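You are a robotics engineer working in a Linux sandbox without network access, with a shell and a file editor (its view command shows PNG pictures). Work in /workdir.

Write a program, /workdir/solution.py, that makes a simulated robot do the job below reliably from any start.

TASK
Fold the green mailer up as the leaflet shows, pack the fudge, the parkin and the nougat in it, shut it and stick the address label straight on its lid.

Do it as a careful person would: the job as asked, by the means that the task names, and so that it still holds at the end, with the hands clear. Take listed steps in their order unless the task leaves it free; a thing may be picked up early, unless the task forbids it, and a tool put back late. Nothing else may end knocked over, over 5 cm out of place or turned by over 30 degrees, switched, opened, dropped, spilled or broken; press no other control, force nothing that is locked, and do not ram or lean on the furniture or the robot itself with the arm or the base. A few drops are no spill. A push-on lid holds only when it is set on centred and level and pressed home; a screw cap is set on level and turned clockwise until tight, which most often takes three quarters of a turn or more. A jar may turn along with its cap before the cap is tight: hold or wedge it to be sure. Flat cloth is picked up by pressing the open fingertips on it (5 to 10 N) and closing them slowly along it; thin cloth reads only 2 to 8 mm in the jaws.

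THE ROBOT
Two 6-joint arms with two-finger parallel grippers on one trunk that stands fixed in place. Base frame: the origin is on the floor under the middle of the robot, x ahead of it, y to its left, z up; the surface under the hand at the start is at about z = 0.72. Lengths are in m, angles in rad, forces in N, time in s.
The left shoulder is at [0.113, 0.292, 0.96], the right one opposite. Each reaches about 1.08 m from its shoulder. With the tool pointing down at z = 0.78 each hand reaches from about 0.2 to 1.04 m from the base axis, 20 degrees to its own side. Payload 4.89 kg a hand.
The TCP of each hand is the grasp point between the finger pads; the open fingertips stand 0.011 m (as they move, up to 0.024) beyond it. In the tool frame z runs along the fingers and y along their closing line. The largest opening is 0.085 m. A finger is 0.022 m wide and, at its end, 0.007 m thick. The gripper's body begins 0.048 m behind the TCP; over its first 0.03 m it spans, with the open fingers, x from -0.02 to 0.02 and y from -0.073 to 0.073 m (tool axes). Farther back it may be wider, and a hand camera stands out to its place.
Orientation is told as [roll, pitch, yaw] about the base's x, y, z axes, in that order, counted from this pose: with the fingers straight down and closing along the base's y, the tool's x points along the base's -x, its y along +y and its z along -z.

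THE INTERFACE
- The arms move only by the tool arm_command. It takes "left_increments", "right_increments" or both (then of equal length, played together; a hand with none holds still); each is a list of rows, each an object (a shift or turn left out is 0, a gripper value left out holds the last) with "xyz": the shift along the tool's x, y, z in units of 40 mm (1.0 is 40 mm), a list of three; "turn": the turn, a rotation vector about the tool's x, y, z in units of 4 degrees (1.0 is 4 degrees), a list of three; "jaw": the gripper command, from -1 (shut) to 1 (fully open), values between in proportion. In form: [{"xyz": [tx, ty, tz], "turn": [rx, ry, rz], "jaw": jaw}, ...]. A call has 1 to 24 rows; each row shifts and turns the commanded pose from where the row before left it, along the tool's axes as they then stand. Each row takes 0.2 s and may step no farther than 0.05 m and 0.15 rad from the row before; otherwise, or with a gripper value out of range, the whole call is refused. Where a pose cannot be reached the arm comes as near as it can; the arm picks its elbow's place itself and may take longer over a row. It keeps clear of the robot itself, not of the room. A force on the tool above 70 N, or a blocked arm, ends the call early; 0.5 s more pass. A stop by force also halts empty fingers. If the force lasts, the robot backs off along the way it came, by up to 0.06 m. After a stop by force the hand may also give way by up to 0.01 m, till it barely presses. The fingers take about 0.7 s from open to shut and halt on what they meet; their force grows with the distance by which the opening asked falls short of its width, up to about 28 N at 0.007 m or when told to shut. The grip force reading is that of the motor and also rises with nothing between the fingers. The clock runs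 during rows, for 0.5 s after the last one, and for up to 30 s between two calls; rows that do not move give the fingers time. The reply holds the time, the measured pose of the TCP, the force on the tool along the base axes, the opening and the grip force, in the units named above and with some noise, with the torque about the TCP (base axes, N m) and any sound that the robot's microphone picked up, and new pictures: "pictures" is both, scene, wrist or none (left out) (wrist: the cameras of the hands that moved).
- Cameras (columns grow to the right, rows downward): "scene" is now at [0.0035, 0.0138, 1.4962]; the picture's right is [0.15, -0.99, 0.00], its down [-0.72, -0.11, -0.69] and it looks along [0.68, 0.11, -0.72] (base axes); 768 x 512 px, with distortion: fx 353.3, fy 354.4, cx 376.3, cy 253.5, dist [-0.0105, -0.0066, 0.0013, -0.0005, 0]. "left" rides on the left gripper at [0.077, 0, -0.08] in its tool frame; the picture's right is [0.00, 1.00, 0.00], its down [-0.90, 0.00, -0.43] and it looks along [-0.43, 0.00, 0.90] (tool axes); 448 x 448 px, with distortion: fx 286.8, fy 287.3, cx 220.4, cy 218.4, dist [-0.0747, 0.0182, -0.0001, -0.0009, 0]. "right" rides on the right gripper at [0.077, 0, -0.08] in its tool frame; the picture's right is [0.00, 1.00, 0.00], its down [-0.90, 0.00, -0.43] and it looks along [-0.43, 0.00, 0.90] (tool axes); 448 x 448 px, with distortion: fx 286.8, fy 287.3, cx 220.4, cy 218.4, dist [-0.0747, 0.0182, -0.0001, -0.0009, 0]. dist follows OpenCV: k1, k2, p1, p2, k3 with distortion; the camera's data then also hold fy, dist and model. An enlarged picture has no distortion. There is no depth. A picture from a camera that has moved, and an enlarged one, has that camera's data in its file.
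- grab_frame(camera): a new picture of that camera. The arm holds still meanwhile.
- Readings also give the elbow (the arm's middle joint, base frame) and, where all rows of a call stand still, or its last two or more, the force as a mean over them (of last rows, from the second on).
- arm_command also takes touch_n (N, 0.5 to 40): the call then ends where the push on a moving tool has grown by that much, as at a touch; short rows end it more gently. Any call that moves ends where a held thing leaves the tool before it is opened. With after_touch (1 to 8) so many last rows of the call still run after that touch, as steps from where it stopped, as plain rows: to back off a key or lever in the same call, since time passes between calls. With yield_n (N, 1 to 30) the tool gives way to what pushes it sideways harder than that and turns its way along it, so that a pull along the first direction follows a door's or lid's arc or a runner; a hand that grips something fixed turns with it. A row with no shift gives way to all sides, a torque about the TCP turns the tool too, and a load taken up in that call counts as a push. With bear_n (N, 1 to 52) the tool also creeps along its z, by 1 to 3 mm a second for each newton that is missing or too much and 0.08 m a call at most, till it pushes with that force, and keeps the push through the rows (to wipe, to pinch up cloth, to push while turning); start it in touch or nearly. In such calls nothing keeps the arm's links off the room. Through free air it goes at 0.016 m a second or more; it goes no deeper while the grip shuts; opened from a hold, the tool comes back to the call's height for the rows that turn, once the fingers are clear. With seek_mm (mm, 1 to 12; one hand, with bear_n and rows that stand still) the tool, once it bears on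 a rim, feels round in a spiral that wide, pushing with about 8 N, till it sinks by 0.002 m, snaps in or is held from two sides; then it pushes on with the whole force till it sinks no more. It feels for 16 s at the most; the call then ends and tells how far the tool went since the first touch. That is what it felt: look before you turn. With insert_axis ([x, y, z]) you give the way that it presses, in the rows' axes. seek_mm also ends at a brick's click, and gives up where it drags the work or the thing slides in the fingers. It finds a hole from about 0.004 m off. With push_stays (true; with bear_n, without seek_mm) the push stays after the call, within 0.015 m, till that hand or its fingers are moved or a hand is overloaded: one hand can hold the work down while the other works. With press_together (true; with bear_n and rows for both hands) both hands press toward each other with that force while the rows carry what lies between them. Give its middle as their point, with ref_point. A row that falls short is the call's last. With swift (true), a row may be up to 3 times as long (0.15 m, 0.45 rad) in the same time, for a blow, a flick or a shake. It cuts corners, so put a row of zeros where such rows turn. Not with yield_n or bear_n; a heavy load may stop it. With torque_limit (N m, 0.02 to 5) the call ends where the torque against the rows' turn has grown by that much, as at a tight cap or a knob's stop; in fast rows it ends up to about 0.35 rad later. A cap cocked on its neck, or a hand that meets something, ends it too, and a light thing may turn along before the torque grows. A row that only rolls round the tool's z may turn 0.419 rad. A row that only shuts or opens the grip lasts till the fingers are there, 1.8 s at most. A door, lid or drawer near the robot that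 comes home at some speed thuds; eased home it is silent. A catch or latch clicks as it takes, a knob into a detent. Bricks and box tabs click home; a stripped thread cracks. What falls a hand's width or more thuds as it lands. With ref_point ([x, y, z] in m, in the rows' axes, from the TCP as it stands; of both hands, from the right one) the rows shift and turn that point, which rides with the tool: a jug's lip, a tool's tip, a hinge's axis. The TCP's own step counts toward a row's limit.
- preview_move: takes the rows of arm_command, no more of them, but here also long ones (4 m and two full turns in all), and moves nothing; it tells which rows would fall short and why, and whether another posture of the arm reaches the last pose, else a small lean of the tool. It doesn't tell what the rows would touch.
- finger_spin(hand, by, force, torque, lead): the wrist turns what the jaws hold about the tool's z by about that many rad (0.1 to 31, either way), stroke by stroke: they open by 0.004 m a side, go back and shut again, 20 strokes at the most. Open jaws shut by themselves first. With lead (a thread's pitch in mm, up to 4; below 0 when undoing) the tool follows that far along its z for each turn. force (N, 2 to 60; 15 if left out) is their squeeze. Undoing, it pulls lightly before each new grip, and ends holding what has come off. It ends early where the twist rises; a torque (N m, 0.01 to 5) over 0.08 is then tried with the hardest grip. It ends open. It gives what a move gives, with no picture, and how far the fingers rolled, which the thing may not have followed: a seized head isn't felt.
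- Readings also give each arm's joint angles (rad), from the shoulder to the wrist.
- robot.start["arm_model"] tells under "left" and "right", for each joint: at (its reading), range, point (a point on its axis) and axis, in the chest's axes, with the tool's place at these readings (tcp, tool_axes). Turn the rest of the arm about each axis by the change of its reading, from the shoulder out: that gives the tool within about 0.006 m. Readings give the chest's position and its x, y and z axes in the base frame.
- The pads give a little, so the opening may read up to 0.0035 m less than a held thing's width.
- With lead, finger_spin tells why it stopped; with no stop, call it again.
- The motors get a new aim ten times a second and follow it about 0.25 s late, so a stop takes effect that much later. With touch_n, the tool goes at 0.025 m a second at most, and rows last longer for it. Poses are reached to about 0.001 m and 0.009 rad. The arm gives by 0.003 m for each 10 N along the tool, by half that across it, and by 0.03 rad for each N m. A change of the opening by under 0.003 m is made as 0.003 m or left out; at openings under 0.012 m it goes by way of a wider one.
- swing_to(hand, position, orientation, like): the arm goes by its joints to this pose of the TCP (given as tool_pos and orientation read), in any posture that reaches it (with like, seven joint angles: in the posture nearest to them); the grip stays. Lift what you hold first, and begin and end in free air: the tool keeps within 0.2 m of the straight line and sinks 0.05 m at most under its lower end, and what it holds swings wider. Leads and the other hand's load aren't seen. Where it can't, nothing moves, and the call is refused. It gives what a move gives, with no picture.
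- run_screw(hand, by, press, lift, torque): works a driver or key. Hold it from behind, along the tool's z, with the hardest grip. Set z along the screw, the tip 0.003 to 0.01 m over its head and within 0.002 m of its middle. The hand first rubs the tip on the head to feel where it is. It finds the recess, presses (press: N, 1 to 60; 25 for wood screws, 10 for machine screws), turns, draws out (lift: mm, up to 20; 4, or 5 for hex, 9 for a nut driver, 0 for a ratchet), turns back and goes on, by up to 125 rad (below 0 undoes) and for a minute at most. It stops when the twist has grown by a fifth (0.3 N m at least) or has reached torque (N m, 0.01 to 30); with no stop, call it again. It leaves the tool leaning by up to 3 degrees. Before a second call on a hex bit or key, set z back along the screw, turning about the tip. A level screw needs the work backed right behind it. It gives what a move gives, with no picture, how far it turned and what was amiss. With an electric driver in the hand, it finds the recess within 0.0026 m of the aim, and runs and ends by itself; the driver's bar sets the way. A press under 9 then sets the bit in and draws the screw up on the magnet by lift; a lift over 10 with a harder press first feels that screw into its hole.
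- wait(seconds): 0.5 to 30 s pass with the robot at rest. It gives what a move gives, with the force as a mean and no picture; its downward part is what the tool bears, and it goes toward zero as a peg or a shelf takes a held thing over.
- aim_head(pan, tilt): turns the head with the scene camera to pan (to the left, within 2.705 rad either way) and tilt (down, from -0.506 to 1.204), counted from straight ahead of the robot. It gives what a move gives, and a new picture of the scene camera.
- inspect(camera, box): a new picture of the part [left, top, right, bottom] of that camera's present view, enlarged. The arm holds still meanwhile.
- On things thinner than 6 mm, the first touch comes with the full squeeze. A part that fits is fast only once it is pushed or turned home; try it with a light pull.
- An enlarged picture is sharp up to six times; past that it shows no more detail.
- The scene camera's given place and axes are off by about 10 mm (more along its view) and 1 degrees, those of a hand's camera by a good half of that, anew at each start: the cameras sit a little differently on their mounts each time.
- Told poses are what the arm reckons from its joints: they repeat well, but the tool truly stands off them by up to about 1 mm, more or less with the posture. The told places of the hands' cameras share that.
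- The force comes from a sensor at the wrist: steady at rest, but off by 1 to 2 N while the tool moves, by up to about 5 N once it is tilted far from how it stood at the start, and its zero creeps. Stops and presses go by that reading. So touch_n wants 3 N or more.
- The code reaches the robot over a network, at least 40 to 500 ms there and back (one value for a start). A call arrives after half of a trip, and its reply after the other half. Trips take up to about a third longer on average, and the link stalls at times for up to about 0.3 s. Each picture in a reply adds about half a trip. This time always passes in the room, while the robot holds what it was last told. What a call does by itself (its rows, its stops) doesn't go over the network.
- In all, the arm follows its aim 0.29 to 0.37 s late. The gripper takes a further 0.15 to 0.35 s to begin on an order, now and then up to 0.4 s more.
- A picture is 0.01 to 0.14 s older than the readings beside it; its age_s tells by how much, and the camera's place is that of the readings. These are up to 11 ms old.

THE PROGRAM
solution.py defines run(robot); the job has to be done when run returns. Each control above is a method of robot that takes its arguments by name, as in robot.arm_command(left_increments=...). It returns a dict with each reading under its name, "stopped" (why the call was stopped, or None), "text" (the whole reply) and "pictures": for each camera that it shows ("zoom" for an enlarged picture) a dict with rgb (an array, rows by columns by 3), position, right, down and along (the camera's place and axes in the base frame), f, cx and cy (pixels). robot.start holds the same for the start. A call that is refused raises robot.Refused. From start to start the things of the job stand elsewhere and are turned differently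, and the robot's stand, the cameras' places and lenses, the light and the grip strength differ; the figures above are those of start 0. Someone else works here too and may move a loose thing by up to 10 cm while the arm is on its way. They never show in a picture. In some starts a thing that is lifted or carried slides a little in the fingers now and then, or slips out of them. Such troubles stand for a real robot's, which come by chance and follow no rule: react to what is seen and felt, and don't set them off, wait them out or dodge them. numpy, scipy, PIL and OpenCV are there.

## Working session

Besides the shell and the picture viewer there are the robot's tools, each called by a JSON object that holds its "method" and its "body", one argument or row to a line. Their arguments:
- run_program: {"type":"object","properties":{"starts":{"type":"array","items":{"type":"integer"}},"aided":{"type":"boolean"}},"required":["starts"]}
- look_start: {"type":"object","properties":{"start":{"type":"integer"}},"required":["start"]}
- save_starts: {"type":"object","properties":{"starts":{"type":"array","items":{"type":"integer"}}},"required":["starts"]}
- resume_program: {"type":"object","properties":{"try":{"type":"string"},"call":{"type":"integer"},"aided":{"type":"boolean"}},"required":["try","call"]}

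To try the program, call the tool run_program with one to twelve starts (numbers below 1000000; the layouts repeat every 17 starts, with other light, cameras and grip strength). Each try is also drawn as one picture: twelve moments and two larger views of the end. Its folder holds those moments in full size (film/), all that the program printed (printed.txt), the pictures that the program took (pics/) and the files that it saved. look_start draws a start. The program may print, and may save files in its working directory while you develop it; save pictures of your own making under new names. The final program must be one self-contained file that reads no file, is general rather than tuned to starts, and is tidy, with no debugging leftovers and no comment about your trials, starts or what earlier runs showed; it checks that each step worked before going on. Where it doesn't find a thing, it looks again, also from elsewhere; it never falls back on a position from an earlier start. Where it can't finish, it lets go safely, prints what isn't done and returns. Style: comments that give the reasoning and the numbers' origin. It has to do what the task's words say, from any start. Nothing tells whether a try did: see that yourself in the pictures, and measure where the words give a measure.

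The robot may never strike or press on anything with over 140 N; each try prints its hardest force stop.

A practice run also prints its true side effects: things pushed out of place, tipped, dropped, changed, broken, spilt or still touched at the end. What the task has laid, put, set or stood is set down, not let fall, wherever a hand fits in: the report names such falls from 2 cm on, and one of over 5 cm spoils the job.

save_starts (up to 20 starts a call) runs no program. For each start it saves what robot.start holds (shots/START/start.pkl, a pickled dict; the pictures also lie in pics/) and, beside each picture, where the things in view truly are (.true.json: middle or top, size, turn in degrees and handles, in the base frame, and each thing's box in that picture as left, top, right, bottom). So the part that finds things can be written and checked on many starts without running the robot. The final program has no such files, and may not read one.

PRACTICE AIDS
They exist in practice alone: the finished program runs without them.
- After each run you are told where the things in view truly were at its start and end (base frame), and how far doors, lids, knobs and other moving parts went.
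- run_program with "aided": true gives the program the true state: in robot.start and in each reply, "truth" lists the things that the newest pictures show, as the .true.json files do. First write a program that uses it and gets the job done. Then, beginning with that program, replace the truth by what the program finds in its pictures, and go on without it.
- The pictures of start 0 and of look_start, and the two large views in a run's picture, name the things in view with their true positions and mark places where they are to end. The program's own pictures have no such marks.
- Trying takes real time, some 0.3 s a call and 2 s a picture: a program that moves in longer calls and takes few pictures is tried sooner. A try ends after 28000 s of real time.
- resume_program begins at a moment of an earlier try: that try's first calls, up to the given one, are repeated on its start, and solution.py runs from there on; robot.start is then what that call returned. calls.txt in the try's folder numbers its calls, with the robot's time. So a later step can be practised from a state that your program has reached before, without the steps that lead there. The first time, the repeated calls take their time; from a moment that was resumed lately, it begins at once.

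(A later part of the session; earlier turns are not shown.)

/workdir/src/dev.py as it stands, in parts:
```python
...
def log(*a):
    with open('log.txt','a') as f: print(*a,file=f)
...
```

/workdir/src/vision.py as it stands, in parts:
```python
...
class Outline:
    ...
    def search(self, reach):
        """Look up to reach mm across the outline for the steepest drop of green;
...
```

{"method": "run_program", "body": {
  "starts": [17,18,22,23,27,30],
  "aided": true
}}

```text
start 17: the program ran to its end; ended at 815 s after 362 calls; force stops 0; side effects: none; picture: runs/051_start17/film.png
truly, at the start (base frame, m): green mailer middle [0.65, 0.095, 0.721], turned -128.0 degrees; fudge middle [0.744, 0.534, 0.728], turned 142.0 degrees; green mailer inside top [0.653, 0.093, 0.723], turned -128.0 degrees; parkin middle [0.876, 0.477, 0.728], turned 165.0 degrees; nougat middle [0.885, 0.56, 0.728], turned 175.0 degrees; address label middle [0.806, -0.307, 0.795], turned -115.0 degrees; green mailer left front ear middle [0.65, 0.258, 0.721], turned to -0.0 degrees (shut 90.0, open 0.0); green mailer right wall top middle [0.54, -0.047, 0.721], turned to 0.0 degrees (shut 90.0, open 0.0); green mailer right inner wall middle [0.516, -0.078, 0.721], turned to 0.0 degrees (shut 90.0, open 0.0); green mailer right outer wall middle [0.564, -0.016, 0.721], turned to 0.0 degrees (shut 90.0, open 0.0); green mailer right back ear middle [0.65, -0.067, 0.721], turned to 0.0 degrees (shut 90.0, open 0.0); green mailer right front ear middle [0.493, 0.054, 0.721], turned to -0.0 degrees (shut 90.0, open 0.0); green mailer front wall middle [0.571, 0.157, 0.721], turned to 0.0 degrees (shut 90.0, open 0.0); green mailer right lid wing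 middle [0.735, -0.122, 0.721], turned to 0.0 degrees (shut 90.0, open 0.0); green mailer back wall middle [0.73, 0.034, 0.721], turned to -0.0 degrees (shut 90.0, open 0.0); green mailer left outer wall middle [0.736, 0.206, 0.721], turned to 0.0 degrees (shut 90.0, open 0.0)
truly, at the end (base frame, m): green mailer middle [0.484, 0.006, 0.721], turned -90.0 degrees; fudge middle [0.488, 0.006, 0.731], turned 180.0 degrees; parkin middle [0.487, 0.007, 0.747], turned 180.0 degrees; nougat middle [0.488, 0.007, 0.763], turned 179.0 degrees; address label middle [0.806, -0.307, 0.795], turned -115.0 degrees
truly, parts that move: green mailer left front ear turns from 90 (shut) to 0 (open) degrees: -0 at the start, -10.7 to 145.4 on the way, 89.6 at the end; green mailer right wall top turns from 90 (shut) to 0 (open) degrees: 0 at the start, 0 to 91.8 on the way, 82.8 at the end; green mailer right inner wall turns from 90 (shut) to 0 (open) degrees: 0 at the start, 0 to 109.8 on the way, 96.6 at the end; green mailer right outer wall turns from 90 (shut) to 0 (open) degrees: 0 at the start, 0 to 90.3 on the way, 89.7 at the end; green mailer right back ear turns from 90 (shut) to 0 (open) degrees: 0 at the start, -0.7 to 145.8 on the way, 89.6 at the end; green mailer right front ear turns from 90 (shut) to 0 (open) degrees: -0 at the start, -10.7 to 148 on the way, 89.6 at the end; green mailer front wall turns from 90 (shut) to 0 (open) degrees: 0 at the start, 0 to 140.2 on the way, 89.4 at the end; green mailer right lid wing turns from 90 (shut) to 0 (open) degrees: 0 at the start, 0 to 163.8 on the way, 97.3 at the end
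FAILED Failed('the label is out of reach')

start 18: the program ran to its end; ended at 597 s after 279 calls; force stops 0; side effects: tuck fudge on the floor; tuck fudge was dropped, not set down; fudge was let fall 68 cm into its place; picture: runs/051_start18/film.png
truly, at the start (base frame, m): green mailer middle [0.591, 0.23, 0.721], turned 142.0 degrees; fudge middle [0.977, 0.325, 0.728], turned -167.0 degrees; green mailer inside top [0.588, 0.226, 0.723], turned 142.0 degrees; parkin middle [0.944, 0.507, 0.728], turned 41.0 degrees; nougat middle [0.79, 0.374, 0.728], turned -149.0 degrees; address label middle [0.805, -0.281, 0.795], turned -122.0 degrees; green mailer left lid wing middle [0.562, -0.002, 0.721], turned to 0.0 degrees (shut 90.0, open 0.0); green mailer right front ear middle [0.55, 0.387, 0.721], turned to -0.0 degrees (shut 90.0, open 0.0); green mailer right inner wall middle [0.418, 0.364, 0.721], turned to 0.0 degrees (shut 90.0, open 0.0); green mailer right wall top middle [0.449, 0.34, 0.721], turned to 0.0 degrees (shut 90.0, open 0.0); green mailer right outer wall middle [0.48, 0.316, 0.721], turned to 0.0 degrees (shut 90.0, open 0.0); green mailer tuck flap middle [0.41, -0.003, 0.721], turned to -0.0 degrees (shut 90.0, open 0.0); green mailer lid middle [0.468, 0.072, 0.721], turned to 0.0 degrees (shut 90.0, open 0.0); green mailer left back ear middle [0.631, 0.072, 0.721], turned to 0.0 degrees (shut 90.0, open 0.0); green mailer front wall middle [0.652, 0.309, 0.721], turned to 0.0 degrees (shut 90.0, open 0.0); green mailer right back ear middle [0.428, 0.23, 0.721], turned to 0.0 degrees (shut 90.0, open 0.0)
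truly, at the end (base frame, m): 
truly, parts that move: green mailer left lid wing turns from 90 (shut) to 0 (open) degrees: 0 at the start, 0 to 1.5 on the way, 1.5 at the end; green mailer right front ear turns from 90 (shut) to 0 (open) degrees: -0 at the start, -11.9 to 144 on the way, 89.6 at the end; green mailer right inner wall turns from 90 (shut) to 0 (open) degrees: 0 at the start, 0 to 110 on the way, 97.8 at the end; green mailer right wall top turns from 90 (shut) to 0 (open) degrees: 0 at the start, 0 to 92.8 on the way, 81.5 at the end; green mailer right outer wall turns from 90 (shut) to 0 (open) degrees: 0 at the start, 0 to 90.3 on the way, 89.7 at the end; green mailer tuck flap turns from 90 (shut) to 0 (open) degrees: -0 at the start, -0 to 4.7 on the way, 1 at the end; green mailer lid turns from 90 (shut) to 0 (open) degrees: 0 at the start, 0 to 11.8 on the way, 1.3 at the end; green mailer left back ear turns from 90 (shut) to 0 (open) degrees: 0 at the start, -9.4 to 145.7 on the way, 89.6 at the end
FAILED Failed('the fudge is not to be seen')

start 22: the program ran to its end; ended at 161 s after 115 calls; force stops 0; side effects: none; picture: runs/051_start22/film.png
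truly, at the start (base frame, m): green mailer middle [0.822, -0.105, 0.721], turned 100.0 degrees; fudge middle [0.54, 0.13, 0.728], turned 91.0 degrees; green mailer inside top [0.818, -0.106, 0.723], turned 100.0 degrees; parkin middle [0.801, 0.267, 0.728], turned 141.0 degrees; nougat middle [0.652, 0.203, 0.728], turned -138.0 degrees; address label middle [0.763, -0.472, 0.795], turned -52.0 degrees; green mailer left lid wing middle [0.645, -0.256, 0.721], turned to 0.0 degrees (shut 90.0, open 0.0); green mailer right inner wall middle [0.786, 0.111, 0.721], turned to 0.0 degrees (shut 90.0, open 0.0); green mailer left back ear middle [0.746, -0.249, 0.721], turned to 0.0 degrees (shut 90.0, open 0.0); label feeder middle [0.793, -0.45, 0.757], turned -52.0 degrees; green mailer right wall top middle [0.792, 0.072, 0.721], turned to 0.0 degrees (shut 90.0, open 0.0); green mailer lid middle [0.626, -0.138, 0.721], turned to -0.0 degrees (shut 90.0, open 0.0); green mailer right back ear middle [0.703, 0.005, 0.721], turned to 0.0 degrees (shut 90.0, open 0.0); green mailer back wall middle [0.723, -0.122, 0.721], turned to -0.0 degrees (shut 90.0, open 0.0); green mailer right lid wing middle [0.605, -0.021, 0.721], turned to 0.0 degrees (shut 90.0, open 0.0); green mailer tuck flap middle [0.532, -0.154, 0.721], turned to -0.0 degrees (shut 90.0, open 0.0)
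truly, at the end (base frame, m): green mailer middle [0.822, -0.105, 0.721], turned 100.0 degrees; fudge middle [0.68, 0.35, 0.728], turned -88.0 degrees; green mailer inside top [0.818, -0.106, 0.723], turned 100.0 degrees; parkin middle [0.801, 0.267, 0.728], turned 141.0 degrees; nougat middle [0.518, 0.449, 0.728], turned -138.0 degrees; address label middle [0.763, -0.472, 0.795], turned -52.0 degrees
truly, parts that move: green mailer left lid wing turns from 90 (shut) to 0 (open) degrees: 0 at the start, 0 to 0 on the way, 0 at the end; green mailer right inner wall turns from 90 (shut) to 0 (open) degrees: 0 at the start, 0 to 0 on the way, 0 at the end; green mailer left back ear turns from 90 (shut) to 0 (open) degrees: 0 at the start, 0 to 0 on the way, 0 at the end; green mailer right wall top turns from 90 (shut) to 0 (open) degrees: 0 at the start, 0 to 0 on the way, 0 at the end; green mailer lid turns from 90 (shut) to 0 (open) degrees: -0 at the start, -0 to -0 on the way, -0 at the end; green mailer right back ear turns from 90 (shut) to 0 (open) degrees: 0 at the start, 0 to 0 on the way, 0 at the end; green mailer back wall turns from 90 (shut) to 0 (open) degrees: -0 at the start, -0 to -0 on the way, -0 at the end; green mailer right lid wing turns from 90 (shut) to 0 (open) degrees: 0 at the start, 0 to 0 on the way, 0 at the end
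FAILED Failed('the nougat is not to be seen')

start 23: the program ran to its end; ended at 323 s after 127 calls; force stops 0; side effects: none; picture: runs/051_start23/film.png
truly, at the start (base frame, m): green mailer middle [0.613, 0.027, 0.721], turned 59.0 degrees; fudge middle [0.707, 0.342, 0.728], turned 169.0 degrees; green mailer inside top [0.609, 0.029, 0.723], turned 59.0 degrees; parkin middle [0.7, 0.5, 0.728], turned -179.0 degrees; nougat middle [0.849, 0.387, 0.728], turned 131.0 degrees; address label middle [0.631, -0.26, 0.795], turned -119.0 degrees; green mailer left front ear middle [0.632, -0.134, 0.721], turned to -0.0 degrees (shut 90.0, open 0.0); green mailer front wall middle [0.699, -0.024, 0.721], turned to 0.0 degrees (shut 90.0, open 0.0); green mailer left outer wall middle [0.541, -0.093, 0.721], turned to 0.0 degrees (shut 90.0, open 0.0); green mailer left wall top middle [0.52, -0.127, 0.721], turned to 0.0 degrees (shut 90.0, open 0.0); label feeder middle [0.664, -0.277, 0.757], turned -119.0 degrees; green mailer left inner wall middle [0.5, -0.161, 0.721], turned to 0.0 degrees (shut 90.0, open 0.0); green mailer left back ear middle [0.461, -0.033, 0.721], turned to 0.0 degrees (shut 90.0, open 0.0); green mailer back wall middle [0.526, 0.079, 0.721], turned to -0.0 degrees (shut 90.0, open 0.0); green mailer right lid wing middle [0.502, 0.232, 0.721], turned to 0.0 degrees (shut 90.0, open 0.0); green mailer right front ear middle [0.764, 0.087, 0.721], turned to -0.0 degrees (shut 90.0, open 0.0)
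truly, at the end (base frame, m): green mailer middle [0.483, 0.123, 0.722], turned -91.0 degrees; fudge middle [0.707, 0.342, 0.728], turned 169.0 degrees; green mailer inside top [0.487, 0.123, 0.723], turned -91.0 degrees; parkin middle [0.7, 0.5, 0.728], turned -179.0 degrees; nougat middle [0.849, 0.387, 0.728], turned 131.0 degrees; address label middle [0.631, -0.26, 0.795], turned -119.0 degrees; green mailer left inner wall middle [0.485, 0.342, 0.722], turned to -0.0 degrees (shut 90.0, open 0.0); green mailer left front ear middle [0.415, 0.253, 0.756], turned to -0.9 degrees (shut 90.0, open 0.0); green mailer left wall top middle [0.485, 0.303, 0.722], turned to 0.7 degrees (shut 90.0, open 0.0); green mailer left outer wall middle [0.484, 0.263, 0.722], turned to 0.0 degrees (shut 90.0, open 0.0)
truly, parts that move: green mailer left front ear turns from 90 (shut) to 0 (open) degrees: -0 at the start, -11.2 to -0 on the way, -0.9 at the end; green mailer front wall turns from 90 (shut) to 0 (open) degrees: 0 at the start, 0 to 140.5 on the way, 83 at the end; green mailer left outer wall turns from 90 (shut) to 0 (open) degrees: 0 at the start, -0.1 to 0.2 on the way, 0 at the end; green mailer left wall top turns from 90 (shut) to 0 (open) degrees: 0 at the start, 0 to 0.7 on the way, 0.7 at the end; green mailer left inner wall turns from 90 (shut) to 0 (open) degrees: 0 at the start, 0 to 0 on the way, -0 at the end; green mailer left back ear turns from 90 (shut) to 0 (open) degrees: 0 at the start, 0 to 0.2 on the way, 0.2 at the end; green mailer back wall turns from 90 (shut) to 0 (open) degrees: -0 at the start, -0 to 0.3 on the way, -0 at the end; green mailer right lid wing turns from 90 (shut) to 0 (open) degrees: 0 at the start, 0 to 0.1 on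 the way, 0.1 at the end
FAILED Failed('the back wall does not stay up')

start 27: the program ran to its end; ended at 819 s after 361 calls; force stops 0; side effects: none; picture: runs/051_start27/film.png
truly, at the start (base frame, m): green mailer middle [0.725, -0.116, 0.721], turned -1.0 degrees; fudge middle [0.934, 0.023, 0.728], turned 6.0 degrees; green mailer inside top [0.725, -0.112, 0.723], turned -1.0 degrees; parkin middle [0.958, 0.163, 0.728], turned -121.0 degrees; nougat middle [0.903, 0.399, 0.728], turned -135.0 degrees; address label middle [0.729, -0.435, 0.795], turned -129.0 degrees; green mailer left lid wing middle [0.61, 0.087, 0.721], turned to 0.0 degrees (shut 90.0, open 0.0); label feeder middle [0.758, -0.458, 0.757], turned -129.0 degrees; green mailer left back ear middle [0.599, -0.014, 0.721], turned to 0.0 degrees (shut 90.0, open 0.0); green mailer front wall middle [0.722, -0.216, 0.721], turned to 0.0 degrees (shut 90.0, open 0.0); green mailer tuck flap middle [0.732, 0.179, 0.721], turned to -0.0 degrees (shut 90.0, open 0.0); green mailer lid middle [0.73, 0.084, 0.721], turned to -0.0 degrees (shut 90.0, open 0.0); green mailer left front ear middle [0.594, -0.212, 0.721], turned to -0.0 degrees (shut 90.0, open 0.0); green mailer right front ear middle [0.851, -0.218, 0.721], turned to -0.0 degrees (shut 90.0, open 0.0); green mailer back wall middle [0.727, -0.015, 0.721], turned to -0.0 degrees (shut 90.0, open 0.0); green mailer left wall top middle [0.545, -0.111, 0.721], turned to 0.0 degrees (shut 90.0, open 0.0)
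truly, at the end (base frame, m): green mailer middle [0.497, 0.014, 0.721], turned -92.0 degrees; fudge middle [0.844, 0.108, 0.728], turned 5.0 degrees; green mailer inside top [0.501, 0.014, 0.723], turned -92.0 degrees; parkin middle [0.958, 0.163, 0.728], turned -121.0 degrees; nougat middle [0.903, 0.399, 0.728], turned -135.0 degrees; address label middle [0.729, -0.435, 0.795], turned -129.0 degrees
truly, parts that move: green mailer left lid wing turns from 90 (shut) to 0 (open) degrees: 0 at the start, -0.4 to 0.1 on the way, -0.4 at the end; green mailer left back ear turns from 90 (shut) to 0 (open) degrees: 0 at the start, -8.6 to 143.2 on the way, 89.6 at the end; green mailer front wall turns from 90 (shut) to 0 (open) degrees: 0 at the start, 0 to 140.5 on the way, 90 at the end; green mailer tuck flap turns from 90 (shut) to 0 (open) degrees: -0 at the start, -0 to 4.5 on the way, 1 at the end; green mailer lid turns from 90 (shut) to 0 (open) degrees: -0 at the start, -1.3 to 11.8 on the way, -0.7 at the end; green mailer left front ear turns from 90 (shut) to 0 (open) degrees: -0 at the start, -11.2 to 146.7 on the way, 89.6 at the end; green mailer right front ear turns from 90 (shut) to 0 (open) degrees: -0 at the start, -11.2 to 148.5 on the way, 89.6 at the end; green mailer back wall turns from 90 (shut) to 0 (open) degrees: -0 at the start, -0 to 140.1 on the way, 89.3 at the end
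FAILED Failed('the fudge is not to be seen')

start 30: the program ran to its end; ended at 924 s after 438 calls; force stops 0; side effects: none; picture: runs/051_start30/film.png
truly, at the start (base frame, m): green mailer middle [0.633, 0.07, 0.721], turned -147.0 degrees; fudge middle [0.658, 0.487, 0.728], turned -156.0 degrees; green mailer inside top [0.635, 0.067, 0.723], turned -147.0 degrees; parkin middle [0.715, 0.327, 0.728], turned -128.0 degrees; nougat middle [0.909, 0.397, 0.728], turned -7.0 degrees; address label middle [0.862, -0.232, 0.795], turned -118.0 degrees; green mailer right back ear middle [0.58, -0.084, 0.721], turned to 0.0 degrees (shut 90.0, open 0.0); green mailer right wall top middle [0.483, -0.029, 0.721], turned to 0.0 degrees (shut 90.0, open 0.0); green mailer right outer wall middle [0.516, -0.007, 0.721], turned to 0.0 degrees (shut 90.0, open 0.0); green mailer front wall middle [0.578, 0.154, 0.721], turned to 0.0 degrees (shut 90.0, open 0.0); green mailer right lid wing middle [0.643, -0.162, 0.721], turned to 0.0 degrees (shut 90.0, open 0.0); green mailer right inner wall middle [0.45, -0.05, 0.721], turned to 0.0 degrees (shut 90.0, open 0.0); green mailer left front ear middle [0.686, 0.224, 0.721], turned to -0.0 degrees (shut 90.0, open 0.0); green mailer back wall middle [0.688, -0.014, 0.721], turned to -0.0 degrees (shut 90.0, open 0.0); green mailer lid middle [0.743, -0.096, 0.721], turned to -0.0 degrees (shut 90.0, open 0.0); green mailer right front ear middle [0.471, 0.082, 0.721], turned to -0.0 degrees (shut 90.0, open 0.0)
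truly, at the end (base frame, m): green mailer middle [0.509, 0.01, 0.721], turned -84.0 degrees; fudge middle [0.512, 0.011, 0.731], turned -174.0 degrees; parkin middle [0.511, 0.011, 0.747], turned -174.0 degrees; nougat middle [0.512, 0.011, 0.763], turned 6.0 degrees; address label middle [0.505, -0.009, 0.842], turned -88.0 degrees
truly, parts that move: green mailer right back ear turns from 90 (shut) to 0 (open) degrees: 0 at the start, -0.8 to 146.7 on the way, 89.6 at the end; green mailer right wall top turns from 90 (shut) to 0 (open) degrees: 0 at the start, 0 to 91.6 on the way, 82.7 at the end; green mailer right outer wall turns from 90 (shut) to 0 (open) degrees: 0 at the start, 0 to 90.3 on the way, 89.7 at the end; green mailer front wall turns from 90 (shut) to 0 (open) degrees: 0 at the start, 0 to 141 on the way, 91 at the end; green mailer right lid wing turns from 90 (shut) to 0 (open) degrees: 0 at the start, 0 to 163.5 on the way, 97 at the end; green mailer right inner wall turns from 90 (shut) to 0 (open) degrees: 0 at the start, 0 to 109.6 on the way, 96.7 at the end; green mailer left front ear turns from 90 (shut) to 0 (open) degrees: -0 at the start, -12.9 to 144.1 on the way, 89.6 at the end; green mailer back wall turns from 90 (shut) to 0 (open) degrees: -0 at the start, -0 to 140.5 on the way, 91.1 at the end
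FAILED Failed('the label is not straight on the lid')
```

```bash
cd /workdir; for d in runs/051*; do echo "## $d"; grep -E "^(=====|!!)" $d/log.txt | cut -c1-150 | tail -22; done
```

```text
## runs/051_start17
===== 0 finding the mailer (call 0, 0s)
===== 1 the front wall (call 15, 35s)
===== 2 turning the mailer (call 45, 102s)
===== 3 the back wall (call 63, 132s)
===== 4 the left ears (call 88, 207s)
===== 5 the right ears (call 107, 269s)
===== 6 the right side (call 126, 330s)
===== 7 the left side (call 173, 433s)
===== 8 packing the fudge (call 213, 517s)
===== 9 packing the parkin (call 234, 552s)
===== 10 packing the nougat (call 256, 591s)
===== 11 the left wing (call 279, 630s)
===== 12 the right wing (call 294, 669s)
===== 13 the tuck (call 309, 708s)
===== 14 shutting the lid (call 328, 750s)
===== 15 the label (call 360, 814s)
!! peel_label: Failed the label is out of reach
===== FAILED Traceback (most recent call last):
## runs/051_start18
===== 0 finding the mailer (call 0, 0s)
===== 1 the front wall (call 15, 33s)
===== 2 turning the mailer (call 45, 94s)
===== 3 the back wall (call 64, 126s)
===== 4 the left ears (call 89, 196s)
===== 5 the right ears (call 108, 254s)
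===== 6 the right side (call 127, 312s)
===== 7 the left side (call 179, 426s)
===== 8 packing the fudge (call 221, 505s)
!! Missed: it slipped from the fingers
!! carry: Missed it slipped from the fingers
!! Missed: the mailer has been moved
!! check: Missed the mailer has been moved
!! Missed: the mailer has been moved
!! check: Missed the mailer has been moved
===== FAILED Traceback (most recent call last):
## runs/051_start22
===== 0 finding the mailer (call 0, 0s)
===== 1 the front wall (call 15, 33s)
===== FAILED ^^^^^^^^^^^^^^^^^^^^^^^^^^^^
## runs/051_start23
===== 0 finding the mailer (call 0, 0s)
===== 1 the front wall (call 15, 39s)
===== 2 turning the mailer (call 45, 113s)
===== 3 the back wall (call 65, 160s)
!! Missed: the fingers did not find the table
!! pry: Missed the fingers did not find the table
!! Missed: the fingers did not find the card's edge
!! pry: Missed the fingers did not find the card's edge
!! Missed: the fingers did not find the table
!! pry: Missed the fingers did not find the table
!! Missed: the fingers did not find the table
!! pry: Missed the fingers did not find the table
===== FAILED Traceback (most recent call last):
## runs/051_start27
===== 0 finding the mailer (call 0, 0s)
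===== 1 the front wall (call 15, 35s)
===== 2 turning the mailer (call 45, 101s)
===== 3 the back wall (call 64, 137s)
===== 4 the left ears (call 89, 210s)
===== 5 the right ears (call 108, 273s)
===== 6 the right side (call 127, 336s)
===== 7 the left side (call 298, 693s)
===== 8 packing the fudge (call 340, 779s)
!! Missed: it had to be drawn nearer
!! pick: Missed it had to be drawn nearer
===== FAILED Traceback (most recent call last):
## runs/051_start30
===== 1 the front wall (call 15, 34s)
===== 2 turning the mailer (call 45, 95s)
===== 3 the back wall (call 63, 125s)
===== 4 the left ears (call 88, 196s)
===== 5 the right ears (call 107, 256s)
===== 6 the right side (call 126, 317s)
===== 7 the left side (call 174, 441s)
===== 8 packing the fudge (call 215, 524s)
===== 9 packing the parkin (call 236, 557s)
===== 10 packing the nougat (call 258, 591s)
!! Missed: it slipped from the fingers
!! carry: Missed it slipped from the fingers
===== 11 the left wing (call 293, 645s)
===== 12 the right wing (call 308, 682s)
===== 13 the tuck (call 323, 721s)
===== 14 shutting the lid (call 342, 762s)
===== 15 the label (call 371, 821s)
!! Missed: it is no longer there
!! peel_label: Missed it is no longer there
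!! Missed: it is no longer there
!! peel_label: Missed it is no longer there
===== FAILED Traceback (most recent call last):
```

```bash
cd /workdir; cat > lg.sh <<'E'
# lg.sh RUN_START from to  -> log lines of these calls
python3 - "$@" <<'P'
import sys,re
d,a,b=sys.argv[1],int(sys.argv[2]),int(sys.argv[3]); keep=sys.argv[4] if len(sys.argv)>4 else ''
r,s=d.split('_'); n=0
for l in open(f'/workdir/runs/{r}_start{s}/log.txt'):
    m=re.search(r'\[(\d+)[ \]]',l[:12]) or re.search(r'call (\d+)',l)
    if m: n=int(m.group(1))
    if a<=n<=b and 'travel<park' not in l:
        l=re.sub(r" (\w{1,3})=-?\d+(?=[ \n])",lambda m:m.group(0) if re.fullmatch(keep,m.group(1)) else '',l) if not l.startswith('**') else l
        print(l.rstrip().replace('. ',' ').replace('.]',']').replace('np.float64','')[:330 if l.startswith('**') else 200])
P
E
grep -E "^\*\* .*(see|check)" runs/051_start17/log.txt | sed -E "s/np.float64//; s/, '[a-z]+=.*//" | cut -c1-300 | awk '/see/ || NR%4==0'; sh lg.sh 051_18 221 260
```

```text
** [44] see: (np.float32(0.93), (('[653.1  94.3 720. ] -127.9', 'true-found [-0.1  0.7  1. ] -0.1 tilt 0'), {'f': 83}, ''))
** [55] check: ('[653.1  94.3 720. ] -127.9', 'true-found [-0.1  0.7  1. ] -0.1 tilt 0')
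** [62] see: (np.float32(0.87), (('[478.4   1.5 720. ] -90.2', 'true-found [ 0.6 -0.5  2. ] 0.2 tilt 0'), {'f': 83}, ''))
** [87] see: (np.float32(0.9), (('[477.6   1.1 720. ] -90.6', 'true-found [1.4 0.9 1. ] 0.6 tilt 0'), {'f': 83, 'b': 78, 'l': 3}, ''))
** [106] see: (np.float32(0.85), (('[479.6   1.4 720. ] -90.6', 'true-found [0.4 0.6 1. ] 0.6 tilt 0'), {'f': 76, 'b': 73, 'l': 1, 'lfe': 88, 'lbe': 85}, ''))
** [109] check: ('[479.6   1.6 720. ] -90.6', 'true-found [0.4 0.4 1. ] 0.6 tilt 0')
** [125] see: (np.float32(0.83), (('[480.3   1.3 720. ] -90.6', 'true-found [-0.3 -0.3  1. ] 0.6 tilt 0'), {'f': 75, 'b': 71, 'l': 1, 'lfe': 88, 'lbe': 85, 'rfe': 87, 'rbe': 86}, ''))
** [133] check: ('[480.4   1.2 720. ] -90.5', 'true-found [-0.4 -0.2  1. ] 0.5 tilt 0')
** [172] see: (np.float32(0.68), (('[481.5   5.3 720. ] -91.3', 'true-found [-0.5  0.7  1. ] 0.3 tilt 0'), {'f': 80, 'b': 87, 'l': 2, 'lfe': 88, 'lbe': 85, 'rfe': 87, 'rbe': 86, 'ro': 87, 'rt': 16, 'ri': 95}, ''))
** [212] see: (np.float32(0.75), (('[481.8   5.3 720. ] -91.2', 'true-found [0.2 0.7 1. ] 0.2 tilt 0'), {'f': 90, 'b': 88, 'l': 2, 'lfe': 88, 'lbe': 85, 'rfe': 90, 'rbe': 90, 'ro': 87, 'rt': 16, 'ri': 95, 'lo': 88, 'lt': 19, 'li': 97}, ''))
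** [281] check: ('[481.8   5.4 720. ] -91.2', 'true-found [0.2 0.6 1. ] 0.2 tilt 0')
** [293] see: (np.float32(0.73), (('[481.6   5.5 720. ] -90.8', 'true-found [0.4 0.5 1. ] 0.8 tilt 0'), {'f': 90, 'b': 88, 'l': 0, 'lfe': 90, 'lbe': 90, 'rfe': 90, 'rbe': 90, 'ro': 87, 'rt': 16, 'ri': 95, 'lo': 88, 'lt': 19, 'li': 97, 'lw': 97}, ''))
** [301] check: ('[481.5   5.4 720. ] -90.8', 'true-found [0.5 0.6 1. ] 0.8 tilt 0')
** [308] see: (np.float32(0.73), (('[481.4   5.4 720. ] -91.0', 'true-found [0.6 0.6 1. ] -0.0 tilt 0'), {'f': 90, 'b': 82, 'l': 9, 'lfe': 90, 'lbe': 90, 'rfe': 90, 'rbe': 90, 'ro': 87, 'rt': 16, 'ri': 95, 'lo': 88, 'lt': 19, 'li': 97, 'lw': 97, 'rw': 97}, ''))
** [327] see: (np.float32(0.69), (('[482.8   5.6 720. ] -90.7', 'true-found [0.2 0.4 1. ] 0.7 tilt 0'), {'f': 90, 'b': 83, 'l': 5, 'lfe': 90, 'lbe': 90, 'rfe': 90, 'rbe': 90, 'ro': 87, 'rt': 16, 'ri': 95, 'lo': 88, 'lt': 19, 'li': 97, 'lw': 97, 'rw': 97, 't': 48}, ''))
** [359] see: (np.float32(0.76), (('[483.3   4.7 720. ] 89.4', 'true-found [0.7 1.3 1. ] 0.6 tilt 0'), {'f': 89, 'b': 89, 'l': 89, 'lfe': 90, 'lbe': 90, 'rfe': 90, 'rbe': 90, 'ro': 87, 'rt': 16, 'ri': 95, 'lo': 88, 'lt': 19, 'li': 97, 'lw': 97, 'rw': 97, 't': 91}, ''))
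===== 8 packing the fudge (call 221, 505s)
** [223] find_sweet: ('fudge', 'scene', ('[976.4 325.7 720 ] 12.7', 'true-found [ 0.6 -0.7  8 ] 0.3 tilt 0'))
[224 511s] travel<pick<pack |l [-312.6 482 68.2] e=[-1.1 -0.2 -1.8] F=[ 0.2 0.3 -0.7] o=85.2 box=[ 0 -3 1],-0.6,0
** [225] find_sweet: ('fudge', 'left', ('[979.1 325.7 720 ] 13.0', 'true-found [-2.1 -0.7  8 ] 0.0 tilt 0'))
[226 513s] pick<pack |l [-312.5 484.3 45.7] e=[-1 -0.7 -1.6] F=[-0.1 -0.4 -0.2] o=70.3 box=[ 0 -3 1],-0.6,0
[227 515s] come_down<pick<pack |l [-312.6 484.2 6.1] e=[-1.1 -0.8 -1.2] F=[-0.4 -0.4 0 ] o=70.3 box=[ 0 -3 1],-0.6,0
** [227] come_down:
[228 517s] jaws<pick<pack |l [-312.5 484.1 1.8] e=[-1 -0.9 -1 ] F=[ 0.1 -1 1.3] o=50.9 box=[ 0 -3 1],-0.6,0
[229 518s] pick<pack |l [-312.5 483.9 13.5] e=[-1 -1.1 -1.3] F=[ 0.4 -0 -1.8] o=50.9 box=[ 0 -3 1],-0.6,0
** [229] pick:
   [230]> stopped in row 8 (left hand): the held thing left the tool; the commanded pose is now the measured one
[230 520s] carry<pack STOP |l [-278.6 332.4 29.6] e=[0 0 0] F=[-0 -0.4 -0.5] o=46.1 box=[ 0 -3 1],-0.6,0
!! Missed: it slipped from the fingers
!! carry: Missed it slipped from the fingers
[231 522s] insist<let_up<withdraw |l [-278.9 332.2 49.7] e=[-0.3 -0.2 0.1] F=[-0.4 0.2 -0.6] o=46.1 box=[ 0 -3 1],-0.6,0
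[232 522s] insist<let_up<withdraw |r [523.8 -93.2 322.5] e=[ 0.1 -0.1 0.6] F=[-1 0.7 0 ] o=0.0 box=[ 0 -3 1],-0.6,0
** [234] see: (np.float32(0.76), (('[486    6.4 720 ] -89.4', 'true-found [-3  -0.4  1 ] -0.6 tilt 0'), {'f': 89, 'b': 88, 'l': 1, 'lfe': 90, 'lbe': 90, 'rfe': 90, 'rbe': 90, 'ro': 87, 'rt': 17, 'ri': 94, 'lo': 88, 'lt': 17, 'li': 97}, ''))
** [236] find_sweet: ('fudge', 'scene', ('[880.3 303.8 720 ] 10.5', 'true-found [-0.3 -0.8  8 ] -0.5 tilt 0'))
[237 532s] travel<pick<pack |l [-292.1 385.8 140.4] e=[-1 0.2 0.6] F=[ 0.3 -0.1 -0.3] o=84.7 box=[ 0 -3 1],-0.6,0
** [238] find_sweet: ('fudge', 'left', ('[882.2 303.3 720 ] 10.6', 'true-found [-2.2 -0.3  8 ] -0.6 tilt 0'))
[239 535s] pick<pack |l [-290.8 387.7 48 ] e=[-0.2 0.2 0.7] F=[-0.1 0.5 -0.5] o=70.1 box=[ 0 -3 1],-0.6,0
[240 537s] come_down<pick<pack |l [-290.8 388.1 8.2] e=[-0.2 0.6 0.9] F=[-0.1 -0.1 -0.4] o=70.1 box=[ 0 -3 1],-0.6,0
** [240] come_down:
[241 539s] jaws<pick<pack |l [-290.8 388 3.7] e=[-0.2 0.5 0.9] F=[-0.1 -0.1 -0.5] o=50.9 box=[ 0 -3 1],-0.6,0
[242 540s] pick<pack |l [-290.5 388 15.7] e=[0.1 0.5 0.9] F=[ 0 0 -1.7] o=50.9 box=[ 0 -3 1],-0.6,0
** [242] pick:
[243 545s] carry<pack |l [-199.4 -20 94.7] e=[0.6 0 1.2] F=[ 0.1 -0.1 -1.6] o=50.9 box=[ 11 -43 1],21.4,0
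** [243] carry:
[244 546s] carry<pack |l [-199.3 -19.4 92.1] e=[0.7 0.6 1.4] F=[ 0.2 -0.4 -1.3] o=50.9 box=[ 11 -43 1],21.4,0
** [244] carry:
!! Missed: the mailer has been moved
!! check: Missed the mailer has been moved
[246 548s] carry<set_down<follow_box |l [-199.2 -20 12.8] e=[0.8 0 1.1] F=[ 0.7 -0.4 -0.7] o=50.9 box=[ 11 -43 1],21.4,0
** [246] carry:
[247 551s] feel<set_down<follow_box STOP |l [-199 -19.4 3.2] e=[ 1 0.6 -0 ] F=[ 0.2 -0.2 -0.3] o=50.9 box=[ 11 -43 1],21.4,0
[248 552s] jaws<set_down<follow_box |l [-199 -19.4 6.1] e=[ 1 0.6 -0 ] F=[ 0.2 0.2 -0.4] o=64.3 box=[ 11 -43 1],21.4,0
[249 553s] set_down<follow_box<pack |l [-199.2 -20 35.5] e=[ 0.8 0 -0.6] F=[-0.3 -0.7 -0.7] o=64.3 box=[ 11 -43 1],21.4,0
[250 554s] insist<let_up<withdraw |l [-198.9 -19.8 55.9] e=[ 1.1 0.2 -0.2] F=[-0.2 -0.6 -1.1] o=64.3 box=[ 11 -43 1],21.4,0
[251 555s] insist<let_up<withdraw |r [525.3 -91.3 319.3] e=[ 0.3 -0 0.3] F=[-1.1 1 -0.4] o=0.0 box=[ 11 -43 1],21.4,0
** [253] see: (np.float32(0.82), (('[443.7  -5.4 720 ] -67.4', 'true-found [-0.7  0.4  1 ] -0.6 tilt 0'), {'f': 90, 'b': 89, 'l': 2, 'lfe': 90, 'lbe': 90, 'rfe': 90, 'rbe': 90, 'ro': 87, 'rt': 17, 'ri': 94, 'lo': 88, 'lt': 17, 'li': 97}, ''))
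** [255] find_sweet: ('fudge', 'scene', ('[474.7 205.6 720 ] 181.0', 'true-found [-0.7  0.4  8 ] -0.0 tilt 0'))
[256 562s] travel<pick<pack |l [-187.2 98.9 140.8] e=[-0 0.2 0.8] F=[-0.2 0.1 -0.3] o=85.2 box=[-1 -1 1],-0.6,0
** [257] find_sweet: ('fudge', 'left', ('[475.8 205.2 720 ] 180.7', 'true-found [-1.8  0.8  8 ] 0.3 tilt 0'))
[258 564s] pick<pack |l [-186.6 99.3 48.2] e=[-0 -0.3 0.9] F=[-0.3 0.4 -0.3] o=70.3 box=[-0 -2 1],-0.6,0
[259 566s] come_down<pick<pack |l [-186.4 99.6 8 ] e=[0.1 0.1 0.7] F=[ 0.3 -0.6 -0.4] o=70.3 box=[-0 -2 1],0.4,0
** [259] come_down:
[260 568s] jaws<pick<pack |l [-186.4 99.7 3.8] e=[0.1 0.1 1 ] F=[ 0.6 -0.2 -0.5] o=50.9 box=[-0 -2 1],0.4,0
```

```bash
cd /workdir; ls; wc -l src/*.py; cat mk.sh; cat lg.sh
```

```text
last.sh
lg.sh
mk.sh
mont.py
old
pics
runs
shots
solution.py
src
start0
tmp
   85 src/base.py
  151 src/bench.py
  101 src/dev.py
    1 src/exp.py
  292 src/fold.py
   75 src/lid.py
   12 src/main.py
   66 src/model.py
  352 src/motion.py
  289 src/pack.py
  164 src/things.py
  268 src/vision.py
 1856 total
cd /workdir; S="src/motion.py src/model.py src/vision.py src/things.py src/bench.py src/fold.py src/lid.py src/pack.py src/main.py"
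if [ "$1" = final ]; then cat $S > solution.py; else cat $S src/dev.py src/exp.py > solution.py; fi; python3 -c "import solution"
# lg.sh RUN_START from to  -> log lines of these calls
python3 - "$@" <<'P'
import sys,re
d,a,b=sys.argv[1],int(sys.argv[2]),int(sys.argv[3]); keep=sys.argv[4] if len(sys.argv)>4 else ''
r,s=d.split('_'); n=0
for l in open(f'/workdir/runs/{r}_start{s}/log.txt'):
    m=re.search(r'\[(\d+)[ \]]',l[:12]) or re.search(r'call (\d+)',l)
    if m: n=int(m.group(1))
    if a<=n<=b and 'travel<park' not in l:
        l=re.sub(r" (\w{1,3})=-?\d+(?=[ \n])",lambda m:m.group(0) if re.fullmatch(keep,m.group(1)) else '',l) if not l.startswith('**') else l
        print(l.rstrip().replace('. ',' ').replace('.]',']').replace('np.float64','')[:330 if l.startswith('**') else 200])
P
```

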